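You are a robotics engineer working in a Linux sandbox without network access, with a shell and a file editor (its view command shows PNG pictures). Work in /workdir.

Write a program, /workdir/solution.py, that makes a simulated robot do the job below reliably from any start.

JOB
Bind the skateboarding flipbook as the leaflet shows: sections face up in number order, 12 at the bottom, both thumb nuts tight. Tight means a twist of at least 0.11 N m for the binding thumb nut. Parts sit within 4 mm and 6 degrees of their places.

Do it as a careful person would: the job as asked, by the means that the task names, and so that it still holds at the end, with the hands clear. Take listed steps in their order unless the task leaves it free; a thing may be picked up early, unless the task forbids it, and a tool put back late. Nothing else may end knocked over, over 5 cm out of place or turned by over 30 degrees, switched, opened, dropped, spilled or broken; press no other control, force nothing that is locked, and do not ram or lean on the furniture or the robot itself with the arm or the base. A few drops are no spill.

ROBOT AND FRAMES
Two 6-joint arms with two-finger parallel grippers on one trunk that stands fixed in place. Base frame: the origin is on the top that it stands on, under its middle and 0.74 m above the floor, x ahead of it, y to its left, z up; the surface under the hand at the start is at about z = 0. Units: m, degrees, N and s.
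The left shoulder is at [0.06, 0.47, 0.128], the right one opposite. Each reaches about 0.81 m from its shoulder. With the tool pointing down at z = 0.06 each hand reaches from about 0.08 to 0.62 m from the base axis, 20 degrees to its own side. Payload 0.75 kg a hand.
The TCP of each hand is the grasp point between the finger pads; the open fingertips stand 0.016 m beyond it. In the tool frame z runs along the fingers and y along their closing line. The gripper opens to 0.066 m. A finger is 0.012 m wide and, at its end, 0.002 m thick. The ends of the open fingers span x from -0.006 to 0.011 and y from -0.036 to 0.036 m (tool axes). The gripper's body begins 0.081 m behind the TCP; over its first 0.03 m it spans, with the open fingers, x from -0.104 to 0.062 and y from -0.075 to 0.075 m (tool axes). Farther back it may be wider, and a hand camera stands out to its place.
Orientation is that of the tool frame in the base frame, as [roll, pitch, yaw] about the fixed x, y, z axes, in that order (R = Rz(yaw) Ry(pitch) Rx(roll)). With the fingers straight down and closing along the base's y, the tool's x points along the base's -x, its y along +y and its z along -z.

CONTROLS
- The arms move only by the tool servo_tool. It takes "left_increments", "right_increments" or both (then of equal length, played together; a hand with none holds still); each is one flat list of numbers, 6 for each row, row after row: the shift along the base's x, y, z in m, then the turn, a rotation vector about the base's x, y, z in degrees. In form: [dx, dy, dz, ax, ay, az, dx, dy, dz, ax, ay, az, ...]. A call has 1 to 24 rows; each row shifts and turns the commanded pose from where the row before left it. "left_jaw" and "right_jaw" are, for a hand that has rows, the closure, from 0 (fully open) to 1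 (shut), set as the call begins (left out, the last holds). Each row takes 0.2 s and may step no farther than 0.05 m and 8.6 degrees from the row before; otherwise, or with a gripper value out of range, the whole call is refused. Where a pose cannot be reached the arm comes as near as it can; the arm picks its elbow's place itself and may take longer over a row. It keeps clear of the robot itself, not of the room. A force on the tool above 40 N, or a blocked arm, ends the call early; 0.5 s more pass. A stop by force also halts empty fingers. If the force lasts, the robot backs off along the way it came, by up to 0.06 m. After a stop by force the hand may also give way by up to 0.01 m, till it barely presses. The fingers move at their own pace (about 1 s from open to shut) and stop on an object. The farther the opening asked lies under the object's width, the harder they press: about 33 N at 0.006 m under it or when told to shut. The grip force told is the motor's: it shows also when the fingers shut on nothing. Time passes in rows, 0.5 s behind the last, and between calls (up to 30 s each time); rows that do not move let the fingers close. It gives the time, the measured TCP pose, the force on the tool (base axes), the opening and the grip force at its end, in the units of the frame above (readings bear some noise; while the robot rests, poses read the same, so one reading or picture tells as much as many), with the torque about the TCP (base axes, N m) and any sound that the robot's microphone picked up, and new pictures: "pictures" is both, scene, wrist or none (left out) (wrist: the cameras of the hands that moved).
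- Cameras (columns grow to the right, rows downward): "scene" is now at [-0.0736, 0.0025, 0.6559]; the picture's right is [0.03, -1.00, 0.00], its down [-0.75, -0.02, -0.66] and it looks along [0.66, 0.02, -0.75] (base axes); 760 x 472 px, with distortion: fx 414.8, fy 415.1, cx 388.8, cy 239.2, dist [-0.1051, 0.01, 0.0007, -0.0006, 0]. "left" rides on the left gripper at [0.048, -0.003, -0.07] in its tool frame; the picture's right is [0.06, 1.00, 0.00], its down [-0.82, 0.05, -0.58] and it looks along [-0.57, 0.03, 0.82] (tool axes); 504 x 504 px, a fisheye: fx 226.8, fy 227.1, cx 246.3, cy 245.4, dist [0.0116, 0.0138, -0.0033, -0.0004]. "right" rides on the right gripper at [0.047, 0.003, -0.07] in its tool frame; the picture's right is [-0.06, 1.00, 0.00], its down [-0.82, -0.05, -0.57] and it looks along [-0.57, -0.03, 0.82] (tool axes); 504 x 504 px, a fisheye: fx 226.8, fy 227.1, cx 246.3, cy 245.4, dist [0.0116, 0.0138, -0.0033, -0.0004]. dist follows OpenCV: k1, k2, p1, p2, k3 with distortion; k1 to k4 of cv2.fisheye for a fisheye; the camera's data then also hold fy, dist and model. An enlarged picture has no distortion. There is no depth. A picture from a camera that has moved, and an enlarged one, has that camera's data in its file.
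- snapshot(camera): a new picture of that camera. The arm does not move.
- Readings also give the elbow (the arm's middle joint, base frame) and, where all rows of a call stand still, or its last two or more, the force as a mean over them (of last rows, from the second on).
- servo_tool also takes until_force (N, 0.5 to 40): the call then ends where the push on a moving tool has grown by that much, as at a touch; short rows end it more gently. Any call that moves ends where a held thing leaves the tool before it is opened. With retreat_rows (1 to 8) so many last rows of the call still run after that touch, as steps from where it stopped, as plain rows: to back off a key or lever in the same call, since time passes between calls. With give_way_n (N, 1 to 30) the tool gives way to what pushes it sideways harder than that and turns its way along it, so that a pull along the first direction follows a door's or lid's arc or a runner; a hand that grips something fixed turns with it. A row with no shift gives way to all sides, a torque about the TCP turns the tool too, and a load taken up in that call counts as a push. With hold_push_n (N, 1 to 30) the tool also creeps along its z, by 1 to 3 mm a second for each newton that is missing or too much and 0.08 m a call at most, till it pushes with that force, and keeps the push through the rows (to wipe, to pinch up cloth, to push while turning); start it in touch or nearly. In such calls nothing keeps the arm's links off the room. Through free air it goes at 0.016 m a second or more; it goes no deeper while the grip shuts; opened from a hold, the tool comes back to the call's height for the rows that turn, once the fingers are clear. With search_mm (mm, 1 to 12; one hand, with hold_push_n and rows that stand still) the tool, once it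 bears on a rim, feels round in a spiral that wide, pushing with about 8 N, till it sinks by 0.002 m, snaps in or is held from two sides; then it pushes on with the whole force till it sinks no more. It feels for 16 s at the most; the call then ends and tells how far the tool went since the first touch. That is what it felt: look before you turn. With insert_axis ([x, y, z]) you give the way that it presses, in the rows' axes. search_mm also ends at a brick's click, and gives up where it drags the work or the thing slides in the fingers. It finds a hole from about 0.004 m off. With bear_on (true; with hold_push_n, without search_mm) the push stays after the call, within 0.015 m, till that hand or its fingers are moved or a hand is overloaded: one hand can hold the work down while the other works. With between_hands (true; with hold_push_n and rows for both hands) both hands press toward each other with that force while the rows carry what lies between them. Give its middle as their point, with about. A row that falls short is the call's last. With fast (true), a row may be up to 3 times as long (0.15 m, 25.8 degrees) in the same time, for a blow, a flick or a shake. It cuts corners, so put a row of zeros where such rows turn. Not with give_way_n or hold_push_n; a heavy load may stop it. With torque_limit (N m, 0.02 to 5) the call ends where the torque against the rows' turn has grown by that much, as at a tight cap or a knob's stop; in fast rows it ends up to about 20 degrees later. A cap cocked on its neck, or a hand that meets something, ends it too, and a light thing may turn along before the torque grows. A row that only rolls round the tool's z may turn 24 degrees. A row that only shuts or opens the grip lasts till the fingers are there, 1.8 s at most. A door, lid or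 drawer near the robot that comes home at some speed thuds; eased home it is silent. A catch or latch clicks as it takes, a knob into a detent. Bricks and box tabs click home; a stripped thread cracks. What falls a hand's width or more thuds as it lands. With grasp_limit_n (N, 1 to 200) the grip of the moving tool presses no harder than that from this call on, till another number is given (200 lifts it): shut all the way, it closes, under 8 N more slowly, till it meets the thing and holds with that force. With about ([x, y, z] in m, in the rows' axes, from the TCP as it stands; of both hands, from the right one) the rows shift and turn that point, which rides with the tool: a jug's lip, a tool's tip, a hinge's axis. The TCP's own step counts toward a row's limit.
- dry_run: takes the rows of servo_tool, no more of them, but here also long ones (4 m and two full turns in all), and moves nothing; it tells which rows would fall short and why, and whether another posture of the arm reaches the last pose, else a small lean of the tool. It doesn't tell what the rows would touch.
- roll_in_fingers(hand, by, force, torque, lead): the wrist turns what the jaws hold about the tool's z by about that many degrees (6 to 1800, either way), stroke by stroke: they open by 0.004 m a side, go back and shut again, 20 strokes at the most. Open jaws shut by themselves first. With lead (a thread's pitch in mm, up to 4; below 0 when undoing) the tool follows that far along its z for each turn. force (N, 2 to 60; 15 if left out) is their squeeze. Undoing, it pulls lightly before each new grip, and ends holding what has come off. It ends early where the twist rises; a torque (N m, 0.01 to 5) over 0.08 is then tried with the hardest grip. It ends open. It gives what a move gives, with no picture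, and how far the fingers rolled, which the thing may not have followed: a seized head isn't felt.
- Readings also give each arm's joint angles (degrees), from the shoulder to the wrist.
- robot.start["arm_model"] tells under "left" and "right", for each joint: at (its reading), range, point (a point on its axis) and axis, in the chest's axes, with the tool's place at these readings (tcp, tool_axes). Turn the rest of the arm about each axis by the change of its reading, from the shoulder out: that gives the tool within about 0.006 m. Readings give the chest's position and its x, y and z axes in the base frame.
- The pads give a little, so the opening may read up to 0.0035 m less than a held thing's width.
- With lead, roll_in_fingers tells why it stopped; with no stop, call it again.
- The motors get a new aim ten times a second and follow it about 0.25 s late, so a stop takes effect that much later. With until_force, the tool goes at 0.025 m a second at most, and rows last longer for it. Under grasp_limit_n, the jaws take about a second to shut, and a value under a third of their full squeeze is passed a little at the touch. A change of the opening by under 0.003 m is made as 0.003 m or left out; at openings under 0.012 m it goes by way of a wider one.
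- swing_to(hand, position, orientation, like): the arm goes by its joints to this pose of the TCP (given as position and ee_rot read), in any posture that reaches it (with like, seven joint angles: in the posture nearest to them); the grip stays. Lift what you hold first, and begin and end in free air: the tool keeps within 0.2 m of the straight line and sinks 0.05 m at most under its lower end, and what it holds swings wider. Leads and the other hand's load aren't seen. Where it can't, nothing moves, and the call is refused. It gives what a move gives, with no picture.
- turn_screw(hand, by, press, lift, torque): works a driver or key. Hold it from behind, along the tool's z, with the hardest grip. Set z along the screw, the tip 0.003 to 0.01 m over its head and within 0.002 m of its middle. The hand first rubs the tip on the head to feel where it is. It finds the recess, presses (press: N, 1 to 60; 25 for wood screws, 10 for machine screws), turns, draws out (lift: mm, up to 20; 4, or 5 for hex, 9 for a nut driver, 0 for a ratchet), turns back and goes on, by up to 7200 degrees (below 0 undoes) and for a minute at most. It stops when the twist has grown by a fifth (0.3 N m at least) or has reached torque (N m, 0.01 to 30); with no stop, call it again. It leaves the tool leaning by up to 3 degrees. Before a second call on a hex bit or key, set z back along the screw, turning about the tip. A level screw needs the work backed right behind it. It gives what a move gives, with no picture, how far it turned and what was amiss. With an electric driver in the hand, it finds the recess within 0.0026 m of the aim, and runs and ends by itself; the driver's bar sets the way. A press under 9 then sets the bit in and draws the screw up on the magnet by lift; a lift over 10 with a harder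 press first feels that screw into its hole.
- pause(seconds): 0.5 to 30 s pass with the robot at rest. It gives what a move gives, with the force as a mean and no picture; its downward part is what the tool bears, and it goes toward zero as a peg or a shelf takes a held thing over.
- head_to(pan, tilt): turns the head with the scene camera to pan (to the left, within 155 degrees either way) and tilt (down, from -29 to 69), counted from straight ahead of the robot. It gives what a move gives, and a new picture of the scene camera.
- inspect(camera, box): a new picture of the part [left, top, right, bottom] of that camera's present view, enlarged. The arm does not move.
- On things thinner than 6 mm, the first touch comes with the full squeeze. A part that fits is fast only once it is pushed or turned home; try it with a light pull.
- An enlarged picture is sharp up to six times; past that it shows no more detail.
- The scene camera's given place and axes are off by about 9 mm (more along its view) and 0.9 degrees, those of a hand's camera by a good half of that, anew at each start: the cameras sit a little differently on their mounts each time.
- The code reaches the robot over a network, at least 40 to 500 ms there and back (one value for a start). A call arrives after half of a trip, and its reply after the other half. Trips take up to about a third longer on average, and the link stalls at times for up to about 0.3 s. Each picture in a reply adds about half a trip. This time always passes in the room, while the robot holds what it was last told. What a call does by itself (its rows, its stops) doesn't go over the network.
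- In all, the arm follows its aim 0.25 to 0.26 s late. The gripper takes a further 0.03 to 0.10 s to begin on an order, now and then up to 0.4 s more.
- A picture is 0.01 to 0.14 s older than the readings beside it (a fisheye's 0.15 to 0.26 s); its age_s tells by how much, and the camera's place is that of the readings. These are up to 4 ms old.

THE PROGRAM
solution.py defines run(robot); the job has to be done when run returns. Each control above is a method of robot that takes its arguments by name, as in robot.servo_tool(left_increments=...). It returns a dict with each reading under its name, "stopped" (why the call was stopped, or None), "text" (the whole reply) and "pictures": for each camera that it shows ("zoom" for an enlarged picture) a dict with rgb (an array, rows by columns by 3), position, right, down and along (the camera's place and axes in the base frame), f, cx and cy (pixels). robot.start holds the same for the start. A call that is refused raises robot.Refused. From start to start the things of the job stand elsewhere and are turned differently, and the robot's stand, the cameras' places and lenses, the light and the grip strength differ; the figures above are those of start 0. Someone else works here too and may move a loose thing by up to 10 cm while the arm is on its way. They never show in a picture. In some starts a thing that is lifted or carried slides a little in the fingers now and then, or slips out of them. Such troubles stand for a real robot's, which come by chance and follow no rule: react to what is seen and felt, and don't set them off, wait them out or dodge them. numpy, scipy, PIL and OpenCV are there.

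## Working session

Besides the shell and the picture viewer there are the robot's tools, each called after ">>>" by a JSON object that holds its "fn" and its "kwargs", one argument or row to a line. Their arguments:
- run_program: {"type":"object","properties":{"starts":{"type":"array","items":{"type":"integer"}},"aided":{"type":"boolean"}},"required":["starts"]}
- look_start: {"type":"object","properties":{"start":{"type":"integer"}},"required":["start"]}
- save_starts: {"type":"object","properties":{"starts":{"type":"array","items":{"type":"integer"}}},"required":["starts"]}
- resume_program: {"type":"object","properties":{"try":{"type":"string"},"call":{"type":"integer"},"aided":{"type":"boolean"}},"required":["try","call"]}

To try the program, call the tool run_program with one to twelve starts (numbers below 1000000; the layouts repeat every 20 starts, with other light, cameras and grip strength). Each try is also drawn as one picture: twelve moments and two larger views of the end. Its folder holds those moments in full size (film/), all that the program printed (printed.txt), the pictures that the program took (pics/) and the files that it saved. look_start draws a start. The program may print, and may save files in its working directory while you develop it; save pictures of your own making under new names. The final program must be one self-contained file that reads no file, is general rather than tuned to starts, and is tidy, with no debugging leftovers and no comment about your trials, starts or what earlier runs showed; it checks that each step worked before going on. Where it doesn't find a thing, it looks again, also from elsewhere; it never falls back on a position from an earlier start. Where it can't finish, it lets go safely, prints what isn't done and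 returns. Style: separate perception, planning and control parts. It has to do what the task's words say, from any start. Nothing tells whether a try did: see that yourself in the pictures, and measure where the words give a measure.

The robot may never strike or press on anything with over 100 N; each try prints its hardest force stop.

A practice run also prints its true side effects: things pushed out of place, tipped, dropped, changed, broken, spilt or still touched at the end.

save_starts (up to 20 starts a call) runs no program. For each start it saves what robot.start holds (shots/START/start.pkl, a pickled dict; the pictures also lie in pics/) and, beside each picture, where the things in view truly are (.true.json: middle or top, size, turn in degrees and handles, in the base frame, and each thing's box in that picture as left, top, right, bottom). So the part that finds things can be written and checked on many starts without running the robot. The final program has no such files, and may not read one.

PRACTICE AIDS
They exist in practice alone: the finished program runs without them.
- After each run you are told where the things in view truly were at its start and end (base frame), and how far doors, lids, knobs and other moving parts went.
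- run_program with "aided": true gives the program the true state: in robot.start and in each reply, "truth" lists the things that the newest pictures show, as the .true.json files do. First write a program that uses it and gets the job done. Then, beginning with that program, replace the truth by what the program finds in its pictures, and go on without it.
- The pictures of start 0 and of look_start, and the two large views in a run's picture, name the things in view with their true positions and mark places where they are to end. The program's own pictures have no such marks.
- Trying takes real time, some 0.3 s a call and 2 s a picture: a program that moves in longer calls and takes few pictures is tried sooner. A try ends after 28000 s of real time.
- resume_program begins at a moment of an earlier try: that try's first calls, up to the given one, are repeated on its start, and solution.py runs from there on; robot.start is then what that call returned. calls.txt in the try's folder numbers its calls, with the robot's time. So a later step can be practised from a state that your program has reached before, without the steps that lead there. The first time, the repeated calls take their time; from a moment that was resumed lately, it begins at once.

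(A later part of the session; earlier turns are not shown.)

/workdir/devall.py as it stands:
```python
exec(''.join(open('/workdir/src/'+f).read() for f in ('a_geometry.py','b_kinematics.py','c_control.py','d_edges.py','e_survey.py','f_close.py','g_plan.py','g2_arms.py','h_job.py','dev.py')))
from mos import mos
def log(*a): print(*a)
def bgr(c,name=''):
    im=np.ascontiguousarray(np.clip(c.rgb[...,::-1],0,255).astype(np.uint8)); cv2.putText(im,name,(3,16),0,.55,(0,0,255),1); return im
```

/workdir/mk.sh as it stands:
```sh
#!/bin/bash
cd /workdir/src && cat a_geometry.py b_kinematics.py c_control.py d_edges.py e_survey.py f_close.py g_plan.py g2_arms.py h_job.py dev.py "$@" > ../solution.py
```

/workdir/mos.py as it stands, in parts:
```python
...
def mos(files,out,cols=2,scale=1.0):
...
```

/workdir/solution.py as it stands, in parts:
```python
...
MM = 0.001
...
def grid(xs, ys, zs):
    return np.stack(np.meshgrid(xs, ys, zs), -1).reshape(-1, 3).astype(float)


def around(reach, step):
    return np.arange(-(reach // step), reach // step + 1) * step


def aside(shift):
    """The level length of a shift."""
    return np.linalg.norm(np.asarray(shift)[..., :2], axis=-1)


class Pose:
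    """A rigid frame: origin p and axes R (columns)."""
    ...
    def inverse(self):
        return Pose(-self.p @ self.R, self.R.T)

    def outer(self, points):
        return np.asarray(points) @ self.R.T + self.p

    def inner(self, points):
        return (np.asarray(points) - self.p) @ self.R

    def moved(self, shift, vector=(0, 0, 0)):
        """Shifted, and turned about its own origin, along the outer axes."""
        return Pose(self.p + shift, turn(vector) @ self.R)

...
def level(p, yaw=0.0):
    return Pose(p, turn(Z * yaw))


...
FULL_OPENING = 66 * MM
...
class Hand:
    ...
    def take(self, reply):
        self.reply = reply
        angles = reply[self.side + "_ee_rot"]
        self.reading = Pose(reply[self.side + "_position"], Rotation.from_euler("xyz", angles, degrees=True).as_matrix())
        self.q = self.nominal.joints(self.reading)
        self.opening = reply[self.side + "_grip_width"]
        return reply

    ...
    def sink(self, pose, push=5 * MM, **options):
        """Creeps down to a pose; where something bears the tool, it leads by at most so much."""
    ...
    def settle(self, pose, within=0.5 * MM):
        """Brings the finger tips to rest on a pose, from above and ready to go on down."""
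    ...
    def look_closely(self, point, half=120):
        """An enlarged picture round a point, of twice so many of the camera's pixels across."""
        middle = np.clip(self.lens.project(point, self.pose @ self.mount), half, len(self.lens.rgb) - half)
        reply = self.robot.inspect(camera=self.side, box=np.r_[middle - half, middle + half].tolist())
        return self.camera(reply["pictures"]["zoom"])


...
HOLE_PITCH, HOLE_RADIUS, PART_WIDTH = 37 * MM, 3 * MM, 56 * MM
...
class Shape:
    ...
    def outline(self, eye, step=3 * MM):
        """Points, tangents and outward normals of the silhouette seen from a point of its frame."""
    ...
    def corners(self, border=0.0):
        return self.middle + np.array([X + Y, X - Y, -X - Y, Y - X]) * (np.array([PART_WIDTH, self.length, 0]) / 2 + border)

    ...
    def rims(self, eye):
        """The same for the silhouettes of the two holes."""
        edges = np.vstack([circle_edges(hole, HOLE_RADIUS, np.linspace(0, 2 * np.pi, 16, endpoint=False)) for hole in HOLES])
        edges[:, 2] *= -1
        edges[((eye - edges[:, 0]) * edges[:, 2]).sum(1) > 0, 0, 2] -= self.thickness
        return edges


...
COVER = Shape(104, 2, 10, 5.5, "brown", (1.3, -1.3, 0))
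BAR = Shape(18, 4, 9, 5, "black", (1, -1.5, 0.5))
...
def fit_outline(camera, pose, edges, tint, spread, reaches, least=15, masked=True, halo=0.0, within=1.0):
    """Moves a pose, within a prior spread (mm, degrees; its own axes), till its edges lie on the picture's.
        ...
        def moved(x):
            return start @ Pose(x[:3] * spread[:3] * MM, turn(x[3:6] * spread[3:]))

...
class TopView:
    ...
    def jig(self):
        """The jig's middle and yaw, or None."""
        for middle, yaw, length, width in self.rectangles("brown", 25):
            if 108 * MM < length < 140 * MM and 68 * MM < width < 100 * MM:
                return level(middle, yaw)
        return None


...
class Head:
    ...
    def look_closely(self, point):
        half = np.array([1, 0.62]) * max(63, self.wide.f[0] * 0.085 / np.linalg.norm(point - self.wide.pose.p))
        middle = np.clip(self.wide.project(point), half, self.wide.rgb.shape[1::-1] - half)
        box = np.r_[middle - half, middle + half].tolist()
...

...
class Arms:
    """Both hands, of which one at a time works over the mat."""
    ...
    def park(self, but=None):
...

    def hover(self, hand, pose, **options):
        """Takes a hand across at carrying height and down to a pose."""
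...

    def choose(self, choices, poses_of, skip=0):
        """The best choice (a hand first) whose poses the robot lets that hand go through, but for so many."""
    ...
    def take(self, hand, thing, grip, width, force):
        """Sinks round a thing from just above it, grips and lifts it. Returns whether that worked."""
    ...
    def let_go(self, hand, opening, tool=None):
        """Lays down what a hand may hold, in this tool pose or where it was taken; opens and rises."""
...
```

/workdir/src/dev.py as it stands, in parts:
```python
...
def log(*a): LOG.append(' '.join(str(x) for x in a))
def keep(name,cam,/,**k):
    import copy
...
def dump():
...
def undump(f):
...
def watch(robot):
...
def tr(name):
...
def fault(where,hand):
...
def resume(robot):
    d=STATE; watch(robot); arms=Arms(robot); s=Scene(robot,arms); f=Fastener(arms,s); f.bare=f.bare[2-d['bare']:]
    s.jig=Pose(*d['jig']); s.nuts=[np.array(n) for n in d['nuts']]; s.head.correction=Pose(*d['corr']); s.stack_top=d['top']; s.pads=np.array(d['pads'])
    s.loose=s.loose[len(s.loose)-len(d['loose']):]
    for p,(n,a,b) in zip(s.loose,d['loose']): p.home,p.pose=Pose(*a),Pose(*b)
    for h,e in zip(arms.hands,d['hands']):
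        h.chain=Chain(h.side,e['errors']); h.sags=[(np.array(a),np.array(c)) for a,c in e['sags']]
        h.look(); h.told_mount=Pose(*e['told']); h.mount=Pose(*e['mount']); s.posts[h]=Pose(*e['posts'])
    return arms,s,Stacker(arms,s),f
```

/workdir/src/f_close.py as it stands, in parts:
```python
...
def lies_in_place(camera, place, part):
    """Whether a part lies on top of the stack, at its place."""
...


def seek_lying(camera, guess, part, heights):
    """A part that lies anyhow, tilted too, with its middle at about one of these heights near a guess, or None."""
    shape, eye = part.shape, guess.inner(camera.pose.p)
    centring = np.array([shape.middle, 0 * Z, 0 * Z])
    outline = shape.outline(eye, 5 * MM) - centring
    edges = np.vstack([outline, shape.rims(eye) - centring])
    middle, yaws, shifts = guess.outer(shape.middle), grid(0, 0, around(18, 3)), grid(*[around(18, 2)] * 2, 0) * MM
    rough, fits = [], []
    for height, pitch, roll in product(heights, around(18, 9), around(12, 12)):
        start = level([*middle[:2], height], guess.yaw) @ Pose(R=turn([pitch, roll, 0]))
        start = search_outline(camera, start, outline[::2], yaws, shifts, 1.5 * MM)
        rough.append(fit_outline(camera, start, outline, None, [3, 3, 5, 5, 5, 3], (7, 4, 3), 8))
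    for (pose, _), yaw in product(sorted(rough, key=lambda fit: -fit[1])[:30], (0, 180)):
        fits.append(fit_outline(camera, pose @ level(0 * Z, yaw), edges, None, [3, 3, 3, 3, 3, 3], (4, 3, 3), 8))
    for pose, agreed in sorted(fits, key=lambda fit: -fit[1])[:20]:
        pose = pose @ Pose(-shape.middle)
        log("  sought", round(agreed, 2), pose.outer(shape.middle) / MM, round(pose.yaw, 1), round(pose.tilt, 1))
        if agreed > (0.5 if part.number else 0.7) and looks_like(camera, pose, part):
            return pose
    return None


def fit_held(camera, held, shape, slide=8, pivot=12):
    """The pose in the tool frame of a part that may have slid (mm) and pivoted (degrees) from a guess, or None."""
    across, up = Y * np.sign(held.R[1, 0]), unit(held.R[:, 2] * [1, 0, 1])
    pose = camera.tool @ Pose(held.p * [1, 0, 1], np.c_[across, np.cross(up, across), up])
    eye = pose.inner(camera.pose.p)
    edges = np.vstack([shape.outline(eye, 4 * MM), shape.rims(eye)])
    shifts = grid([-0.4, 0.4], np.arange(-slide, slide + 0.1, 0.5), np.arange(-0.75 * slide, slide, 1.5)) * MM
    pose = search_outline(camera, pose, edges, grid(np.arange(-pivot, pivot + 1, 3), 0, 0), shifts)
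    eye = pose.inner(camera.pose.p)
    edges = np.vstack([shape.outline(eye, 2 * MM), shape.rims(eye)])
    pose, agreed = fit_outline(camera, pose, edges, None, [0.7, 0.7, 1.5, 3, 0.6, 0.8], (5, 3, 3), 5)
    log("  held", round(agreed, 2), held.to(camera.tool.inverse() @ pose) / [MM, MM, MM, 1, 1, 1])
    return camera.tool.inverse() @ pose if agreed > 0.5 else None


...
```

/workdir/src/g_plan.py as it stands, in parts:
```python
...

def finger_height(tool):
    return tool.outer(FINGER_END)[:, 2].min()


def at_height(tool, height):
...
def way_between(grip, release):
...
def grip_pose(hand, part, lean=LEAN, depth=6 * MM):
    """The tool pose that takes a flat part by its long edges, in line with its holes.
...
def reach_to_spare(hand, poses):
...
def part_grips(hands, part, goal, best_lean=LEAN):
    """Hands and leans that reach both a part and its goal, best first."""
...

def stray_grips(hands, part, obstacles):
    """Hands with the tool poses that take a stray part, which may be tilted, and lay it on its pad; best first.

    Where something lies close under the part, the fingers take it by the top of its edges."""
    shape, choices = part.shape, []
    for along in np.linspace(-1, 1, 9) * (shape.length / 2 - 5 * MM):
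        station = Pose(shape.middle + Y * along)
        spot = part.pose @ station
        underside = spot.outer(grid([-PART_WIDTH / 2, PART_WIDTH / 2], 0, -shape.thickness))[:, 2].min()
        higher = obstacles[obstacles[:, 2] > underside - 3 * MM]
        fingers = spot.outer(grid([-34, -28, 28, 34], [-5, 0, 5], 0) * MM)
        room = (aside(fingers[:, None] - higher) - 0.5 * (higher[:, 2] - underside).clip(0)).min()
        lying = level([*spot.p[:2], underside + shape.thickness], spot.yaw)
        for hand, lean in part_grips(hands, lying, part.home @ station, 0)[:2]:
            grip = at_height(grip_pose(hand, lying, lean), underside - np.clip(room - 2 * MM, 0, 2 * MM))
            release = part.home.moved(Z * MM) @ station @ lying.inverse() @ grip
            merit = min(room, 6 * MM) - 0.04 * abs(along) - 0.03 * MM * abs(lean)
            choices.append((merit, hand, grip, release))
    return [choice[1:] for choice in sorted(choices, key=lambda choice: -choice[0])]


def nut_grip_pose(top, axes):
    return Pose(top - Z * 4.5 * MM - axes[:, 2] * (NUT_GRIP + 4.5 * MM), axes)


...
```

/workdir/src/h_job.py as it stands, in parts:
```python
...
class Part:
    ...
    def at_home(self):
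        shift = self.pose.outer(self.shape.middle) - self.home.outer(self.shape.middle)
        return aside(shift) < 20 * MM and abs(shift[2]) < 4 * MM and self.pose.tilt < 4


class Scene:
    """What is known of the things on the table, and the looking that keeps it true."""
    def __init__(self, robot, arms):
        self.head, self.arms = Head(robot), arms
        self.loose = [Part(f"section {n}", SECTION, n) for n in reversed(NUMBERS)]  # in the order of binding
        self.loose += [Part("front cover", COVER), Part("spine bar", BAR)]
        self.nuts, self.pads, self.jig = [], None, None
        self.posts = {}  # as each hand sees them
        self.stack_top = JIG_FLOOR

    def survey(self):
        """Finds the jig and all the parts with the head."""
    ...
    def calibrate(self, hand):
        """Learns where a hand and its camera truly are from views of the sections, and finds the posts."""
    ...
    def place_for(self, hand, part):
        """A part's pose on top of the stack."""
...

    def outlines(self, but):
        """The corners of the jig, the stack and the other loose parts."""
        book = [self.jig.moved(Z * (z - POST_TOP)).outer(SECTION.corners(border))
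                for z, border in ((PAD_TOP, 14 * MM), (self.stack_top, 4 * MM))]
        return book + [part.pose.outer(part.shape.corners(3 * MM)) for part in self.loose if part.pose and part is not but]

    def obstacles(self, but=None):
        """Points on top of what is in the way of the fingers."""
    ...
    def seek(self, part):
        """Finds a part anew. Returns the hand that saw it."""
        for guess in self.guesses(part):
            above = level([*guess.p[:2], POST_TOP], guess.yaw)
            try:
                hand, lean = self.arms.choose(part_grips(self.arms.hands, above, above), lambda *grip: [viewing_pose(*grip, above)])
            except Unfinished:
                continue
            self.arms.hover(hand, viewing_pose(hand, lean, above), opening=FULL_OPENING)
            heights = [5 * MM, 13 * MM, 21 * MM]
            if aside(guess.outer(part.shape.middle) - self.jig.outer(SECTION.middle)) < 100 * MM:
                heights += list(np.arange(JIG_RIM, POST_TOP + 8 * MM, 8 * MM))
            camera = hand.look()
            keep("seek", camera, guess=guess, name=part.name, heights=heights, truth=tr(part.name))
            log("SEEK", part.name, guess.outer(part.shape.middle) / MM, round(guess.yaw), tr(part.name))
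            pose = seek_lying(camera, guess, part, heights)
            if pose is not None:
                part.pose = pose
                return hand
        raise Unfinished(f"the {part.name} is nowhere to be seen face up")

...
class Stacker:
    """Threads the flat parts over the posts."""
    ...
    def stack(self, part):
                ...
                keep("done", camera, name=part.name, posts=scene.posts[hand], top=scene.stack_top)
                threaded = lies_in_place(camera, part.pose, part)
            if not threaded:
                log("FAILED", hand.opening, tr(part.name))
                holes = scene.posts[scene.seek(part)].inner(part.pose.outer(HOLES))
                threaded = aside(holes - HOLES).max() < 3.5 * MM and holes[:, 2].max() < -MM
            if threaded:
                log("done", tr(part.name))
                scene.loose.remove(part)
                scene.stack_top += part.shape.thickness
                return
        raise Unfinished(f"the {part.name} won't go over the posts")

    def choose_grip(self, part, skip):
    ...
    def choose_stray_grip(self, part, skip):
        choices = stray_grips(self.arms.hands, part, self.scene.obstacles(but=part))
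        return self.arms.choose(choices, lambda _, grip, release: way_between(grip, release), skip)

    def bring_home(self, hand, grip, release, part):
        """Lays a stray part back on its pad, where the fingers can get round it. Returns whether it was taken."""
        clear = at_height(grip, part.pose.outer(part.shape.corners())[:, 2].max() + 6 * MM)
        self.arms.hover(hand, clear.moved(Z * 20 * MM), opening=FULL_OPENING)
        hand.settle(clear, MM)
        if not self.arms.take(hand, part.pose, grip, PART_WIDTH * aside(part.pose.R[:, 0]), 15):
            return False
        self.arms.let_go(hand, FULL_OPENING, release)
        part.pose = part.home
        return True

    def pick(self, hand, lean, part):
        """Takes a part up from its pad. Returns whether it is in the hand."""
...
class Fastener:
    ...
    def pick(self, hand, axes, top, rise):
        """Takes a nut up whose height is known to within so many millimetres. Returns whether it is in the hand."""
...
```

```bash
cd /workdir; cp -r src old/src_032 2>/dev/null; python - <<'E'
import re
def sub(f,a,b):
    s=open(f).read(); assert s.count(a)==1,(f,a,s.count(a)); open(f,'w').write(s.replace(a,b))
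g='src/g_plan.py'; h='src/h_job.py'; f='src/f_close.py'
s=open(g).read()
i=s.index('def stray_grips'); j=s.index('def nut_grip_pose')
s=s[:i]+'''def grip_stations(shape):
    """Frames on a part whose x the fingers may close along, and the part's width there."""
    if shape is BAR:
        return [level(X * along, yaw) for along in around(20, 10) * MM for yaw in (-90, 90)], shape.length
    return [Pose(shape.middle + Y * along) for along in np.linspace(-1, 1, 9) * (shape.length / 2 - 5 * MM)], PART_WIDTH


def stray_grips(hands, part, homes, obstacles):
    """Ways to lay a stray part, which may be tilted, on a pad, best first: hand, grip, release, the pad and the width.

    Where something lies close under the part, the fingers take it by the top of its edges."""
    shape, choices = part.shape, []
    stations, width = grip_stations(shape)
    for station in stations:
        spot = part.pose @ station
        underside = spot.outer(grid([-width / 2, width / 2], 0, -shape.thickness))[:, 2].min()
        higher = obstacles[obstacles[:, 2] > underside - 3 * MM]
        fingers = spot.outer([side * X * out for side in (-1, 1) for out in (width / 2, opening_for(width) / 2 + MM)])
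        fingers = (fingers[:, None] + np.outer([-5, 0, 5], spot.R[:, 1]) * MM).reshape(-1, 3)
        room = (aside(fingers[:, None] - higher) - 0.5 * (higher[:, 2] - underside).clip(0)).min()
        lying = level([*spot.p[:2], underside + shape.thickness], spot.yaw)
        for home in homes:
            for hand, lean in part_grips(hands, lying, home @ station, 0)[:2]:
                grip = at_height(grip_pose(hand, lying, lean), underside - np.clip(room - 2 * MM, 0, 2 * MM))
                release = home.moved(Z * MM) @ station @ lying.inverse() @ grip
                merit = min(room, 6 * MM) - 0.04 * aside(station.p - shape.middle) - 0.03 * MM * abs(lean)
                merit -= 0.004 * aside(home.p - spot.p) + 0.1 * MM * max(0, 8 - reach_to_spare(hand, [grip, release]))
                choices.append((merit, hand, grip, release, home, width * aside(spot.R[:, 0])))
    return [choice[1:] for choice in sorted(choices, key=lambda choice: -choice[0])]


'''+s[j:]
s=s.replace('''def finger_height(tool):''','''def opening_for(width):
    return min(width + 16 * MM, FULL_OPENING)


def finger_height(tool):''')
open(g,'w').write(s)

sub(h,'''        return aside(shift) < 20 * MM and abs(shift[2]) < 4 * MM and self.pose.tilt < 4''',
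'''        return aside(shift) < min(20 * MM, self.shape.length / 3) and shift[2] > -6 * MM and self.pose.tilt < 4''')
sub(h,'''        self.nuts, self.pads, self.jig = [], None, None''','''        self.bound, self.nuts, self.pads, self.jig = [], [], None, None''')
sub(h,'''    def outlines(self, but):''','''    def homes_for(self, part):
        """A part's poses on the free pads that fit it."""
        return [other.home for other in [part] + self.bound if other.shape.length == part.shape.length]

    def outlines(self, but):''')
sub(h,'''            pose = seek_lying(camera, guess, part, heights)
            if pose is not None:
                part.pose = pose
                return hand
''','''            if lies_in_place(camera, self.place_for(hand, part), part):
                part.pose = self.place_for(hand, part)
                return hand
            pose = seek_lying(camera, guess, part, heights)
            if pose is not None:
                camera = hand.look_closely(pose.outer(part.shape.middle), 50 if part.shape is BAR else 100)
                keep("seek2", camera, guess=pose, name=part.name, truth=tr(part.name))
                pose = refine_lying(camera, pose, part.shape)
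            if pose is not None:
                part.pose = pose
                return hand
''')
sub(h,'''                scene.loose.remove(part)
''','''                scene.loose.remove(part)
                scene.bound.append(part)
''')
sub(h,'''        choices = stray_grips(self.arms.hands, part, self.scene.obstacles(but=part))
        return self.arms.choose(choices, lambda _, grip, release: way_between(grip, release), skip)

    def bring_home(self, hand, grip, release, part):
        """Lays a stray part back on its pad, where the fingers can get round it. Returns whether it was taken."""
        clear = at_height(grip, part.pose.outer(part.shape.corners())[:, 2].max() + 6 * MM)
        self.arms.hover(hand, clear.moved(Z * 20 * MM), opening=FULL_OPENING)
        hand.settle(clear, MM)
        if not self.arms.take(hand, part.pose, grip, PART_WIDTH * aside(part.pose.R[:, 0]), 15):
            return False
        self.arms.let_go(hand, FULL_OPENING, release)
        part.pose = part.home
        return True
''','''        choices = stray_grips(self.arms.hands, part, self.scene.homes_for(part), self.scene.obstacles(but=part))
        return self.arms.choose(choices, lambda _, grip, release, *rest: way_between(grip, release), 3 * skip)

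    def bring_home(self, hand, grip, release, home, width, part):
        """Lays a stray part on a pad, where the fingers can get round it. Returns whether it was taken."""
        clear = at_height(grip, part.pose.outer(part.shape.corners())[:, 2].max() + 6 * MM)
        self.arms.hover(hand, clear.moved(Z * 20 * MM), opening=opening_for(width))
        hand.settle(clear, MM)
        hand.sink(grip.moved(Z * 3 * MM), 0)
        if not self.arms.take(hand, part.pose, grip, width, 15):
            return False
        self.arms.let_go(hand, opening_for(width), release)
        part.pose = part.home = home
        return True
''')
sub(f,'''def fit_held(''','''def refine_lying(camera, pose, shape):
    """The same part from an enlarged picture; level where that fits as well."""
    centre = pose @ Pose(shape.middle)
    if shape is BAR and centre.R[0, 0] < 0:
        centre = centre @ level(0 * Z, 180)
    eye, scale = centre.inner(camera.pose.p) + shape.middle, camera.f[0] * MM / np.linalg.norm(centre.p - camera.pose.p)
    edges = np.vstack([shape.outline(eye, 2 * MM), shape.rims(eye)]) - [shape.middle, 0 * Z, 0 * Z]
    fits = [fit_outline(camera, start, edges, None, [4, 4, 6, tilt, tilt, 3], np.array([2.5, 1.5, 0.8, 0.8]) * scale, 8, within=0.4 * scale)
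            for start, tilt in ((level(centre.p, centre.yaw), 0.1), (centre, 6))]
    centre, agreed = fits[int(fits[1][1] > fits[0][1] + 0.05)]
    log("  refined", round(fits[0][1], 2), round(fits[1][1], 2), centre.p / MM, round(centre.yaw, 1), round(centre.tilt, 1))
    return centre @ Pose(-shape.middle) if agreed > 0.4 else None


def fit_held(''')
sub(f,'(0.5 if part.number else 0.7)','(0.7 if shape is COVER else 0.5)')
sub('src/dev.py','''    s.loose=s.loose[len(s.loose)-len(d['loose']):]
''','''    s.bound=s.loose[:len(s.loose)-len(d['loose'])]
    for p,a in zip(s.bound,d.get('bound',[])): p.home=Pose(*a)
    s.bound=[p for p in s.bound if p.home]
    s.loose=s.loose[len(s.loose)-len(d['loose']):]
''')
sub('src/dev.py','''      loose=[''','''      bound=[P(p.home) for p in s.bound],loose=[''')
E
cat > src/x3.py <<'E'
def run(robot):
    import traceback
    watch(robot)
    arms = Arms(robot); scene = Scene(robot, arms); stacker = Stacker(arms, scene)
    rng=np.random.default_rng(int(robot.start['left_position'][0]*1e4)+int(robot.start['right_position'][2]*1e4))
    try:
        scene.survey()
        for hand in arms.hands: scene.calibrate(hand)
        stacker.stack(scene.loose[0])
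        part=scene.loose[-1]; watch.held=part.name
        for i in range(4):
            way=(scene.jig.p-part.pose.p)*[1,1,0]/MM
            hand,lean=stacker.choose_grip(part,0)
            if not stacker.pick(hand,lean,part):
                print('pick failed'); arms.let_go(hand,FULL_OPENING)
            else:
                FAULTS[:]=[("carry",way*[0,.3,.6,.9][i]+np.r_[rng.normal(0,8,2),0],[0,0,0])]
                try: fault("carry",hand)
                except Slipped: part.pose=hand.load
                arms.let_go(hand,FULL_OPENING)
            for k in range(4):
                scene.seek(part); T=tr(part.name)
                print(i,'true',T,'found z',round(part.pose.p[2]/MM-2,1),'yaw',round(part.pose.yaw),'tilt',round(part.pose.tilt),'home',part.at_home)
                if part.at_home: break
                hand,*grip=stacker.choose_stray_grip(part,k)
                try: ok=stacker.bring_home(hand,*grip,part)
                except Slipped: part.pose=hand.load; ok=False
                arms.let_go(hand,FULL_OPENING)
                if ok: break
                print('  not taken')
    except Exception as e:
        print('FAIL',repr(e)); log(traceback.format_exc())
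    dump()
    arms.park()
E
./mk.sh x3.py; python -c "exec(open('solution.py').read())"
```

```text
(no output)
```

>>> {"fn": "run_program", "kwargs": {
  "starts": [72,73,74,77],
  "aided": true
}}

```text
start 72: the program ran to its end; ended at 678 s after 452 calls; force stops 0; side effects: none; picture: runs/033_start72/film.png
truly, at the start (base frame, m): card section one middle [0.335, -0.22, 0.018], turned -90.0 degrees; card section two middle [0.225, 0.12, 0.018], turned -90.0 degrees; card section three middle [0.445, -0.355, 0.018], turned -90.0 degrees; card section four middle [0.335, 0.255, 0.018], turned -90.0 degrees; card section five middle [0.445, 0.255, 0.018], turned -90.0 degrees; card section six middle [0.225, -0.355, 0.018], turned -90.0 degrees; card section seven middle [0.225, 0.255, 0.018], turned -90.0 degrees; card section eight middle [0.445, -0.22, 0.018], turned -90.0 degrees; card section nine middle [0.335, 0.12, 0.018], turned -90.0 degrees; card section ten middle [0.445, 0.12, 0.018], turned -90.0 degrees; card section eleven middle [0.225, -0.22, 0.018], turned -90.0 degrees; card section twelve middle [0.335, -0.355, 0.018], turned -90.0 degrees; front cover middle [0.445, -0.05, 0.018], turned -90.0 degrees; spine bar middle [0.36, 0.005, 0.019], turned -90.0 degrees; binding thumb nut middle [0.317, -0.079, 0.016], turned 170.0 degrees; binding thumb nut middle [0.287, -0.13, 0.016], turned 113.0 degrees
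truly, at the end (base frame, m): card section one middle [0.335, -0.22, 0.018], turned -90.0 degrees; card section two middle [0.225, 0.12, 0.018], turned -90.0 degrees; card section three middle [0.445, -0.355, 0.018], turned -90.0 degrees; card section four middle [0.335, 0.255, 0.018], turned -90.0 degrees; card section five middle [0.445, 0.255, 0.018], turned -90.0 degrees; card section six middle [0.225, -0.355, 0.018], turned -90.0 degrees; card section seven middle [0.225, 0.255, 0.018], turned -90.0 degrees; card section eight middle [0.445, -0.22, 0.018], turned -90.0 degrees; card section nine middle [0.335, 0.12, 0.018], turned -90.0 degrees; card section ten middle [0.445, 0.12, 0.018], turned -90.0 degrees; card section eleven middle [0.225, -0.22, 0.018], turned -90.0 degrees; card section twelve middle [0.26, -0.05, 0.026], turned -90.0 degrees; front cover middle [0.445, -0.05, 0.018], turned -90.0 degrees; spine bar middle [0.3, 0.043, 0.011], turned 59.0 degrees; binding thumb nut middle [0.317, -0.079, 0.016], turned 170.0 degrees; binding thumb nut middle [0.287, -0.13, 0.016], turned 113.0 degrees
0 true ([0.356, 0.005, 0.019], -89.0, 0) found z 18.6 yaw 1 tilt 0 home True
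1 true ([0.322, 0.003, 0.023], -92.0, 8) found z 23.8 yaw -1 tilt 12 home False
2 true ([0.3, 0.043, 0.011], 59.0, 180) found z 59.2 yaw 0 tilt 0 home False
  not taken
2 true ([0.3, 0.043, 0.011], 59.0, 180) found z 25.2 yaw 0 tilt 0 home False
  not taken
2 true ([0.3, 0.043, 0.011], 59.0, 180) found z 26.3 yaw 0 tilt 54 home False
  not taken
2 true ([0.3, 0.043, 0.011], 59.0, 180) found z 42.7 yaw 1 tilt 8 home False
  not taken
pick failed
3 true ([0.3, 0.043, 0.011], 59.0, 180) found z 30.3 yaw 2 tilt 18 home False
  not taken
3 true ([0.3, 0.043, 0.011], 59.0, 180) found z 57.2 yaw 1 tilt 14 home False
  not taken
3 true ([0.3, 0.043, 0.011], 59.0, 180) found z 54.9 yaw 0 tilt 0 home False
  not taken
3 true ([0.3, 0.043, 0.011], 59.0, 180) found z 59.8 yaw 0 tilt 0 home False
  not taken

start 73: the program ran to its end; ended at 718 s after 410 calls; force stops 0; side effects: none; picture: runs/033_start73/film.png
truly, at the start (base frame, m): card section one middle [0.385, -0.22, 0.018], turned -90.0 degrees; card section two middle [0.275, 0.12, 0.018], turned -90.0 degrees; card section three middle [0.495, -0.355, 0.018], turned -90.0 degrees; card section four middle [0.385, 0.255, 0.018], turned -90.0 degrees; card section five middle [0.495, 0.255, 0.018], turned -90.0 degrees; card section six middle [0.275, -0.355, 0.018], turned -90.0 degrees; card section seven middle [0.275, 0.255, 0.018], turned -90.0 degrees; card section eight middle [0.495, -0.22, 0.018], turned -90.0 degrees; card section nine middle [0.385, 0.12, 0.018], turned -90.0 degrees; card section ten middle [0.495, 0.12, 0.018], turned -90.0 degrees; card section eleven middle [0.275, -0.22, 0.018], turned -90.0 degrees; card section twelve middle [0.385, -0.355, 0.018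], turned -90.0 degrees; front cover middle [0.495, -0.05, 0.018], turned -90.0 degrees; spine bar middle [0.41, 0.005, 0.019], turned -90.0 degrees; binding thumb nut middle [0.395, -0.053, 0.016], turned -66.0 degrees; binding thumb nut middle [0.355, -0.143, 0.016], turned -13.0 degrees
truly, at the end (base frame, m): card section one middle [0.385, -0.22, 0.018], turned -90.0 degrees; card section two middle [0.275, 0.12, 0.018], turned -90.0 degrees; card section three middle [0.495, -0.355, 0.018], turned -90.0 degrees; card section four middle [0.385, 0.255, 0.018], turned -90.0 degrees; card section five middle [0.495, 0.255, 0.018], turned -90.0 degrees; card section six middle [0.275, -0.355, 0.018], turned -90.0 degrees; card section seven middle [0.275, 0.255, 0.018], turned -90.0 degrees; card section eight middle [0.495, -0.22, 0.018], turned -90.0 degrees; card section nine middle [0.385, 0.12, 0.018], turned -90.0 degrees; card section ten middle [0.495, 0.12, 0.018], turned -90.0 degrees; card section eleven middle [0.275, -0.22, 0.018], turned -90.0 degrees; card section twelve middle [0.309, -0.051, 0.026], turned -90.0 degrees; front cover middle [0.495, -0.05, 0.018], turned -90.0 degrees; spine bar middle [0.413, 0.006, 0.019], turned -89.0 degrees; binding thumb nut middle [0.396, -0.055, 0.016], turned -65.0 degrees; binding thumb nut middle [0.355, -0.143, 0.016], turned -13.0 degrees
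0 true ([0.395, 0.021, 0.011], -90.0, 0) found z 9.8 yaw 0 tilt 0 home False
  not taken
0 true ([0.395, 0.021, 0.011], -90.0, 0) found z 9.6 yaw 0 tilt 0 home False
1 true ([0.383, -0.009, 0.011], -97.0, 0) found z 10.8 yaw -6 tilt 0 home False
2 true ([0.36, -0.023, 0.021], -64.0, 21) found z 19.0 yaw 30 tilt 19 home False
  not taken
2 true ([0.36, -0.023, 0.021], -64.0, 21) found z 18.2 yaw 30 tilt 17 home False
  not taken
2 true ([0.368, -0.019, 0.018], -67.0, 13) found z 15.8 yaw 25 tilt 11 home False
3 true ([0.318, -0.008, 0.069], -90.0, 0) found z 29.0 yaw 0 tilt 0 home False
  not taken
3 true ([0.318, -0.008, 0.069], -90.0, 0) found z 29.0 yaw 0 tilt 0 home False
  not taken
3 true ([0.319, -0.009, 0.069], -89.0, 0) found z 67.9 yaw 1 tilt 0 home False

start 74: the program ran to its end; ended at 654 s after 508 calls; force stops 0; side effects: none; picture: runs/033_start74/film.png
truly, at the start (base frame, m): card section one middle [0.285, -0.17, 0.018], turned -90.0 degrees; card section two middle [0.175, 0.17, 0.018], turned -90.0 degrees; card section three middle [0.395, -0.305, 0.018], turned -90.0 degrees; card section four middle [0.285, 0.305, 0.018], turned -90.0 degrees; card section five middle [0.395, 0.305, 0.018], turned -90.0 degrees; card section six middle [0.175, -0.305, 0.018], turned -90.0 degrees; card section seven middle [0.175, 0.305, 0.018], turned -90.0 degrees; card section eight middle [0.395, -0.17, 0.018], turned -90.0 degrees; card section nine middle [0.285, 0.17, 0.018], turned -90.0 degrees; card section ten middle [0.395, 0.17, 0.018], turned -90.0 degrees; card section eleven middle [0.175, -0.17, 0.018], turned -90.0 degrees; card section twelve middle [0.285, -0.305, 0.018], turned -90.0 degrees; front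 cover middle [0.395, 0.0, 0.018], turned -90.0 degrees; spine bar middle [0.31, 0.055, 0.019], turned -90.0 degrees; binding thumb nut middle [0.294, 0.011, 0.016], turned 142.0 degrees; binding thumb nut middle [0.286, -0.037, 0.016], turned 50.0 degrees
truly, at the end (base frame, m): card section one middle [0.285, -0.17, 0.018], turned -90.0 degrees; card section two middle [0.175, 0.17, 0.018], turned -90.0 degrees; card section three middle [0.395, -0.305, 0.018], turned -90.0 degrees; card section four middle [0.285, 0.305, 0.018], turned -90.0 degrees; card section five middle [0.395, 0.305, 0.018], turned -90.0 degrees; card section six middle [0.175, -0.305, 0.018], turned -90.0 degrees; card section seven middle [0.175, 0.305, 0.018], turned -90.0 degrees; card section eight middle [0.395, -0.17, 0.018], turned -90.0 degrees; card section nine middle [0.285, 0.17, 0.018], turned -90.0 degrees; card section ten middle [0.395, 0.17, 0.018], turned -90.0 degrees; card section eleven middle [0.175, -0.17, 0.018], turned -90.0 degrees; card section twelve middle [0.211, 0.001, 0.026], turned -90.0 degrees; front cover middle [0.395, 0.0, 0.018], turned -90.0 degrees; spine bar middle [0.309, 0.071, 0.011], turned -90.0 degrees; binding thumb nut middle [0.294, 0.011, 0.016], turned 142.0 degrees; binding thumb nut middle [0.286, -0.037, 0.016], turned 50.0 degrees
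0 true ([0.309, 0.071, 0.011], -90.0, 0) found z 28.4 yaw 0 tilt 0 home False
  not taken
0 true ([0.309, 0.071, 0.011], -90.0, 0) found z 24.5 yaw 0 tilt 0 home False
  not taken
0 true ([0.309, 0.071, 0.011], -90.0, 0) found z 26.8 yaw 0 tilt 0 home False
  not taken
0 true ([0.309, 0.071, 0.011], -90.0, 0) found z 41.0 yaw 0 tilt 0 home False
  not taken
pick failed
1 true ([0.309, 0.071, 0.011], -90.0, 0) found z 57.2 yaw 0 tilt 11 home False
  not taken
1 true ([0.309, 0.071, 0.011], -90.0, 0) found z 42.6 yaw 0 tilt 0 home False
  not taken
1 true ([0.309, 0.071, 0.011], -90.0, 0) found z 26.4 yaw 0 tilt 0 home False
  not taken
1 true ([0.309, 0.071, 0.011], -90.0, 0) found z 60.9 yaw -1 tilt 43 home False
  not taken
pick failed
2 true ([0.309, 0.071, 0.011], -90.0, 0) found z 25.4 yaw 0 tilt 0 home False
  not taken
2 true ([0.309, 0.071, 0.011], -90.0, 0) found z 42.2 yaw 0 tilt 0 home False
  not taken
2 true ([0.309, 0.071, 0.011], -90.0, 0) found z 27.8 yaw 0 tilt 0 home False
  not taken
2 true ([0.309, 0.071, 0.011], -90.0, 0) found z 24.6 yaw 0 tilt 0 home False
  not taken
pick failed
3 true ([0.309, 0.071, 0.011], -90.0, 0) found z 24.9 yaw 0 tilt 0 home False
  not taken
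3 true ([0.309, 0.071, 0.011], -90.0, 0) found z 26.1 yaw 0 tilt 4 home False
  not taken
3 true ([0.309, 0.071, 0.011], -90.0, 0) found z 26.4 yaw 0 tilt 0 home False
  not taken
3 true ([0.309, 0.071, 0.011], -90.0, 0) found z 56.4 yaw 0 tilt 0 home False
  not taken

start 77: the program ran to its end; ended at 579 s after 399 calls; force stops 2, the hardest at 48 N; side effects: none; picture: runs/033_start77/film.png
truly, at the start (base frame, m): card section one middle [0.385, -0.12, 0.018], turned -90.0 degrees; card section two middle [0.275, 0.22, 0.018], turned -90.0 degrees; card section three middle [0.495, -0.255, 0.018], turned -90.0 degrees; card section four middle [0.385, 0.355, 0.018], turned -90.0 degrees; card section five middle [0.495, 0.355, 0.018], turned -90.0 degrees; card section six middle [0.275, -0.255, 0.018], turned -90.0 degrees; card section seven middle [0.275, 0.355, 0.018], turned -90.0 degrees; card section eight middle [0.495, -0.12, 0.018], turned -90.0 degrees; card section nine middle [0.385, 0.22, 0.018], turned -90.0 degrees; card section ten middle [0.495, 0.22, 0.018], turned -90.0 degrees; card section eleven middle [0.275, -0.12, 0.018], turned -90.0 degrees; card section twelve middle [0.385, -0.255, 0.018], turned -90.0 degrees; front cover middle [0.495, 0.05, 0.018], turned -90.0 degrees; spine bar middle [0.41, 0.105, 0.019], turned -90.0 degrees; binding thumb nut middle [0.431, 0.064, 0.016], turned 132.0 degrees; binding thumb nut middle [0.43, 0.006, 0.016], turned 16.0 degrees
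truly, at the end (base frame, m): card section one middle [0.385, -0.12, 0.018], turned -90.0 degrees; card section two middle [0.275, 0.22, 0.018], turned -90.0 degrees; card section three middle [0.495, -0.255, 0.018], turned -90.0 degrees; card section four middle [0.385, 0.355, 0.018], turned -90.0 degrees; card section five middle [0.495, 0.355, 0.018], turned -90.0 degrees; card section six middle [0.275, -0.255, 0.018], turned -90.0 degrees; card section seven middle [0.275, 0.355, 0.018], turned -90.0 degrees; card section eight middle [0.495, -0.12, 0.018], turned -90.0 degrees; card section nine middle [0.385, 0.22, 0.018], turned -90.0 degrees; card section ten middle [0.495, 0.22, 0.018], turned -90.0 degrees; card section eleven middle [0.275, -0.12, 0.018], turned -90.0 degrees; card section twelve middle [0.31, 0.05, 0.026], turned -90.0 degrees; front cover middle [0.495, 0.05, 0.018], turned -90.0 degrees; spine bar middle [0.365, 0.115, 0.011], turned -101.0 degrees; binding thumb nut middle [0.431, 0.064, 0.016], turned 132.0 degrees; binding thumb nut middle [0.43, 0.006, 0.016], turned 16.0 degrees
0 true ([0.405, 0.08, 0.011], -81.0, 0) found z 7.8 yaw 9 tilt 0 home False
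1 true ([0.401, 0.1, 0.019], -88.0, 0) found z 18.4 yaw 2 tilt 0 home False
2 true ([0.365, 0.115, 0.011], -101.0, 0) found z 7.5 yaw -10 tilt 0 home False
  not taken
2 true ([0.365, 0.115, 0.011], -101.0, 0) found z 28.7 yaw 0 tilt 0 home False
  not taken
2 true ([0.365, 0.115, 0.011], -101.0, 0) found z -1.8 yaw 0 tilt 0 home False
  not taken
2 true ([0.365, 0.115, 0.011], -101.0, 0) found z 43.1 yaw -1 tilt 18 home False
  not taken
pick failed
3 true ([0.365, 0.115, 0.011], -101.0, 0) found z 45.9 yaw 0 tilt 0 home False
  not taken
3 true ([0.365, 0.115, 0.011], -101.0, 0) found z 28.7 yaw 0 tilt 0 home False
  not taken
3 true ([0.365, 0.115, 0.011], -101.0, 0) found z 41.7 yaw 0 tilt 0 home False
  not taken
3 true ([0.365, 0.115, 0.011], -101.0, 0) found z 45.3 yaw 0 tilt 0 home False
  not taken
```

```bash
cd /workdir; cat > o16.py <<'E'
exec(open('devall.py').read())
ims=[]
for s,idx in ((72,[0,1,2]),(73,[0,2,3,6]),(74,[0]),(77,[0,1,2])):
    K=undump(f'runs/033_start{s}/keep.pkl')
    S=[k for k in K if k[0]=='seek' and 'bar' in k[2]['name']]
    for i in idx:
        n,c,k=S[i]; ims.append(bgr(c,f'{s} {i} {k["truth"][0]}'))
mos(ims,'pics/a.png',4,0.9)
E
python o16.py; grep -E "STOPPED|HALT" runs/033_start77/log.txt | cut -c1-200
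```

```text
STOPPED 248 stopped in row 8 (left hand): the force on the tool passed its limit at 41 N (the readings are from after the stop); the commanded pose is now the measured one
HALT left [ 1.98  3.91  1.37  1.22 -0.42  0.53]
STOPPED 250 stopped in row 1 (left hand): the force on the tool passed its limit at 48 N (the readings are from after the stop); the commanded pose is now the measured one
HALT left [ 1.54  2.25  0.87  0.53 -1.37  1.03]
```

View /workdir/pics/a.png

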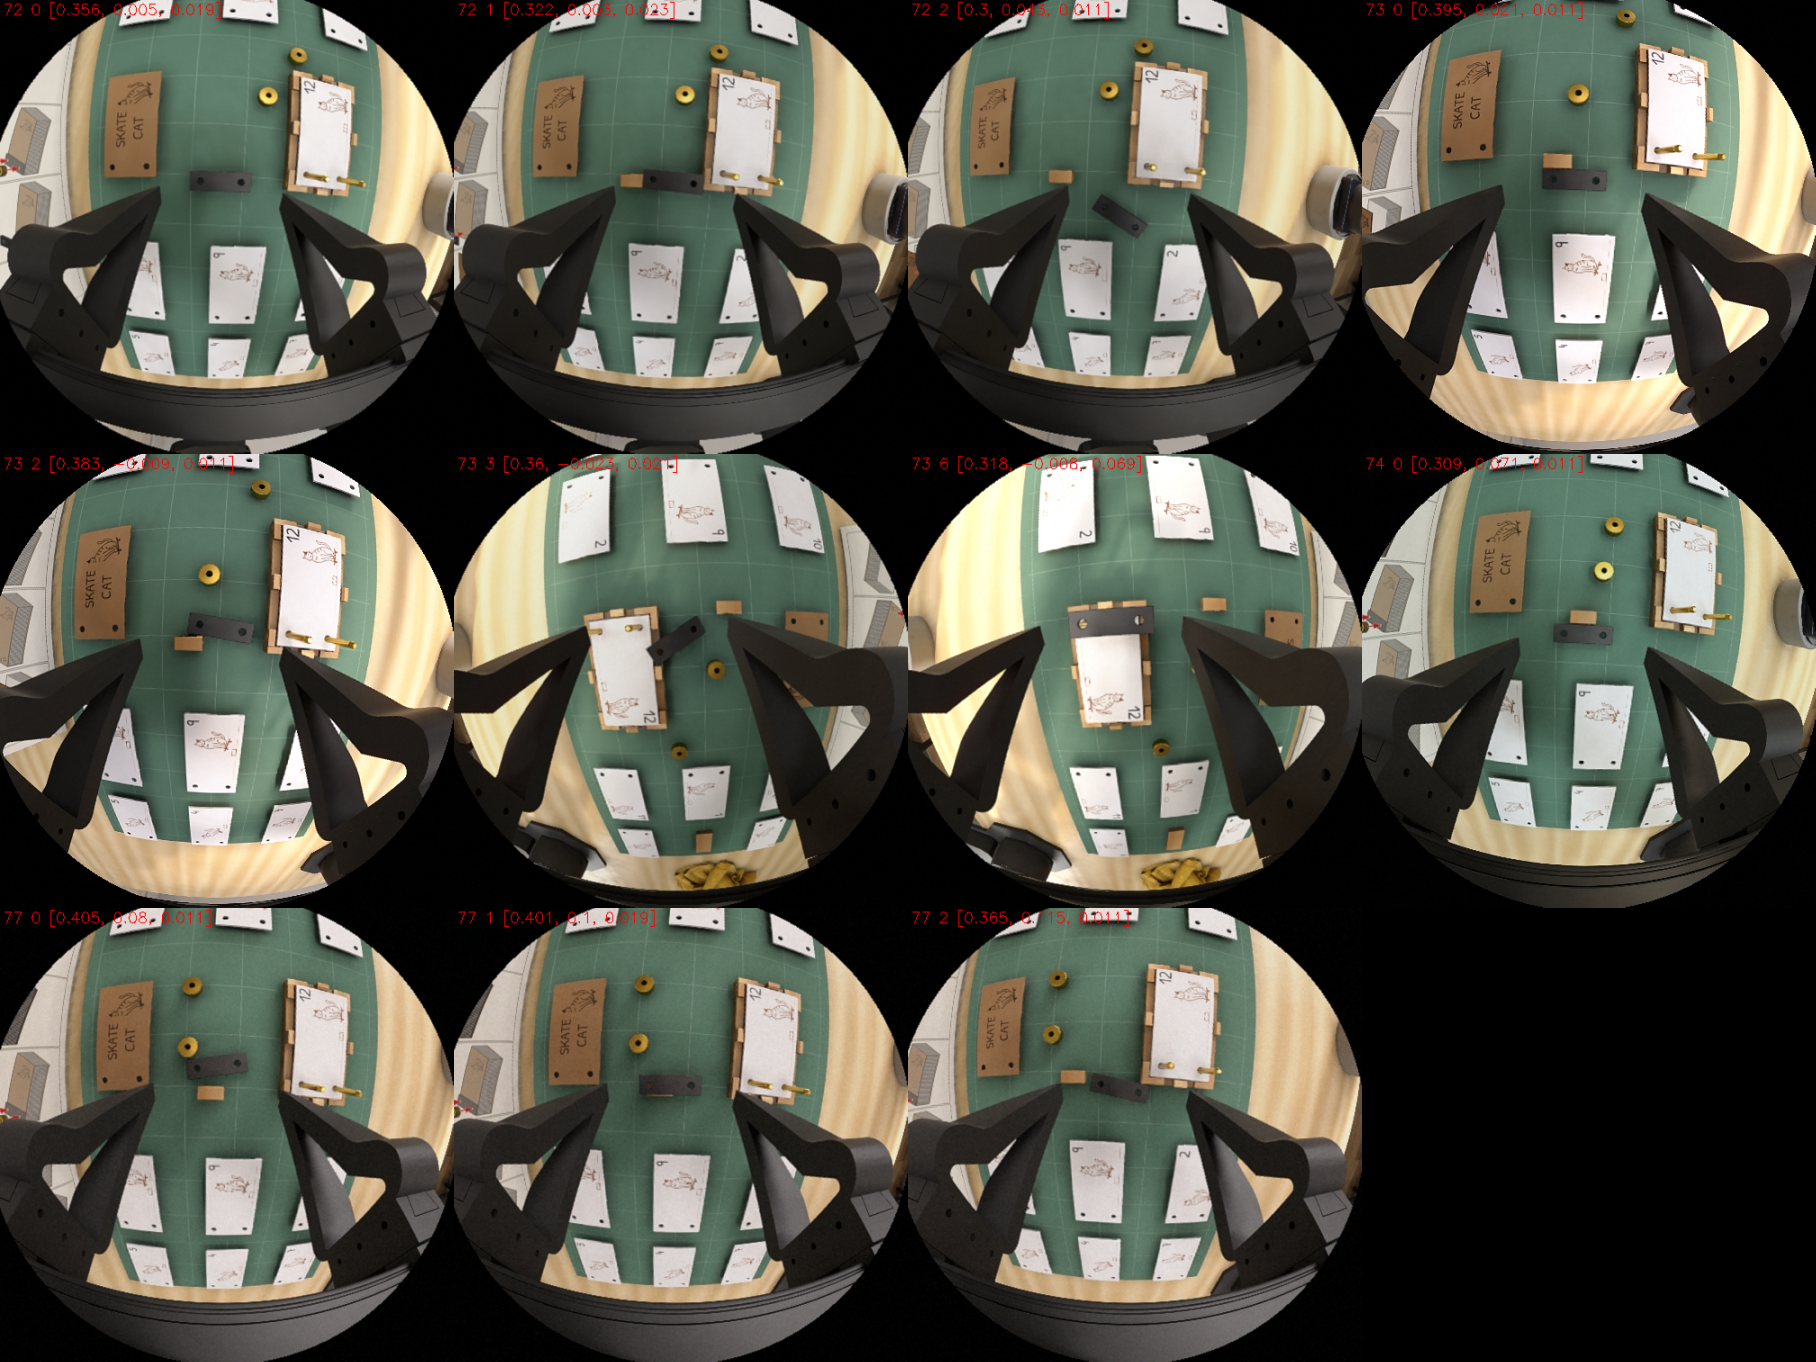

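```bash
cd /workdir; for s in 73 77; do awk '/^FAULT/{p=1} p' runs/033_start$s/log.txt | grep -E "^(SEEK|down|MISGRIP|FAULT|  refined|STOPPED|HALT)" | head -26 | cut -c1-140; echo; done
```

```text
FAULT ('carry', array([-11.79,  11.51,   0.  ]), [0, 0, 0])
SEEK spine bar [387.77  25.88 105.29] 0 ([0.395, 0.021, 0.011], -90.0, 0)
  refined 0.81 0.8 [387.11  24.9   11.76] 0.2 0.0
down [ 1.41 -2.19 -0.2  -0.5  -0.55 -0.25]
SEEK spine bar [387.11  24.9   11.76] 0 ([0.395, 0.021, 0.011], -90.0, 0)
  refined 0.74 0.77 [387.1   25.25  11.64] 0.3 0.0
down [ 0.64  0.87  0.05  0.26 -0.21 -0.15]
down [ 1.09 -0.39  0.58 -0.42 -0.41 -0.46]
FAULT ('carry', array([-21.49,  -9.12,   0.  ]), [0, 0, 0])
SEEK spine bar [381.56   2.15 103.08] 0 ([0.383, -0.009, 0.011], -97.0, 0)
  refined 0.93 0.94 [375.31  -4.78  12.85] -6.5 0.0
down [ 1.55 -0.66  0.56 -0.48 -0.48 -0.38]
down [-0.43  0.17  0.57  0.05 -0.12 -0.23]
FAULT ('carry', array([-60.68, -13.96,   0.  ]), [0, 0, 0])
SEEK spine bar [342.95  -2.48 104.38] 0 ([0.36, -0.023, 0.021], -64.0, 21)
  refined 0.52 0.75 [352.02 -17.76  21.01] 30.1 19.3
down [ 1.67 -1.52 -3.19  0.69 -1.02 -0.11]
SEEK spine bar [352.02 -17.76  21.01] 30 ([0.36, -0.023, 0.021], -64.0, 21)
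  refined 0.54 0.79 [352.61 -17.86  20.2 ] 29.8 17.0
down [-0.37 -0.31 -2.68  0.54 -0.22 -0.06]
SEEK spine bar [352.61 -17.86  20.2 ] 30 ([0.368, -0.019, 0.018], -67.0, 13)
  refined 0.75 0.86 [360.8  -13.9   17.77] 25.0 11.2
down [ 0.65 -1.43 -2.19 -0.03 -0.53 -0.19]
down [ 0.67 -0.03 -0.01  0.17 -0.19 -0.64]
FAULT ('carry', array([-88.52, -15.44,   0.  ]), [0, 0, 0])
SEEK spine bar [311.43  -3.47 102.99] 0 ([0.318, -0.008, 0.069], -90.0, 0)

FAULT ('carry', array([ -0.18, -11.87,   0.  ]), [0, 0, 0])
SEEK spine bar [404.31  83.95 106.73] -1 ([0.405, 0.08, 0.011], -81.0, 0)
  refined 0.83 0.82 [402.1   67.53   9.77] 9.4 0.0
down [ 0.03  0.38 -1.6   0.3   0.15  0.01]
down [-0.6   0.83  0.12 -0.38  0.27 -0.08]
FAULT ('carry', array([-11.48,  -9.66,   0.  ]), [0, 0, 0])
SEEK spine bar [397.86  88.33 106.97] 0 ([0.401, 0.1, 0.019], -88.0, 0)
  refined 0.85 0.88 [398.02  88.19  20.43] 1.8 0.0
down [ 0.81  0.2   0.67  0.01 -0.03 -0.03]
down [-0.24 -0.43  1.18 -0.46 -0.3  -0.28]
FAULT ('carry', array([-54.52,  -3.18,   0.  ]), [0, 0, 0])
SEEK spine bar [353.99  96.48 110.84] 0 ([0.365, 0.115, 0.011], -101.0, 0)
  refined 0.83 0.82 [362.09 103.43   9.45] -10.4 0.0
down [ 1.13  0.16 -3.81  0.01  0.24  0.04]
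SEEK spine bar [362.09 103.43   9.45] -10 ([0.365, 0.115, 0.011], -101.0, 0)
down [ 2.56 -1.11 -1.03 -0.66 -0.75 -0.36]
SEEK spine bar [307.03  80.4   30.71] 0 ([0.365, 0.115, 0.011], -101.0, 0)
  refined 0.4 0.4 [296.22  91.16   0.23] -0.1 0.0
STOPPED 248 stopped in row 8 (left hand): the force on the tool passed its limit at 41 N (the readings are from after the stop); the command
HALT left [ 1.98  3.91  1.37  1.22 -0.42  0.53]
down [-10.93   0.3  -28.86   2.06   2.26  -0.42]
STOPPED 250 stopped in row 1 (left hand): the force on the tool passed its limit at 48 N (the readings are from after the stop); the command
HALT left [ 1.54  2.25  0.87  0.53 -1.37  1.03]
SEEK spine bar [296.22  91.16   0.23] 0 ([0.365, 0.115, 0.011], -101.0, 0)
  refined 0.44 0.51 [308.01  86.73  45.09] -1.3 18.4
down [ 1.14  1.24 -0.3  -0.6  -0.86  0.06]
```

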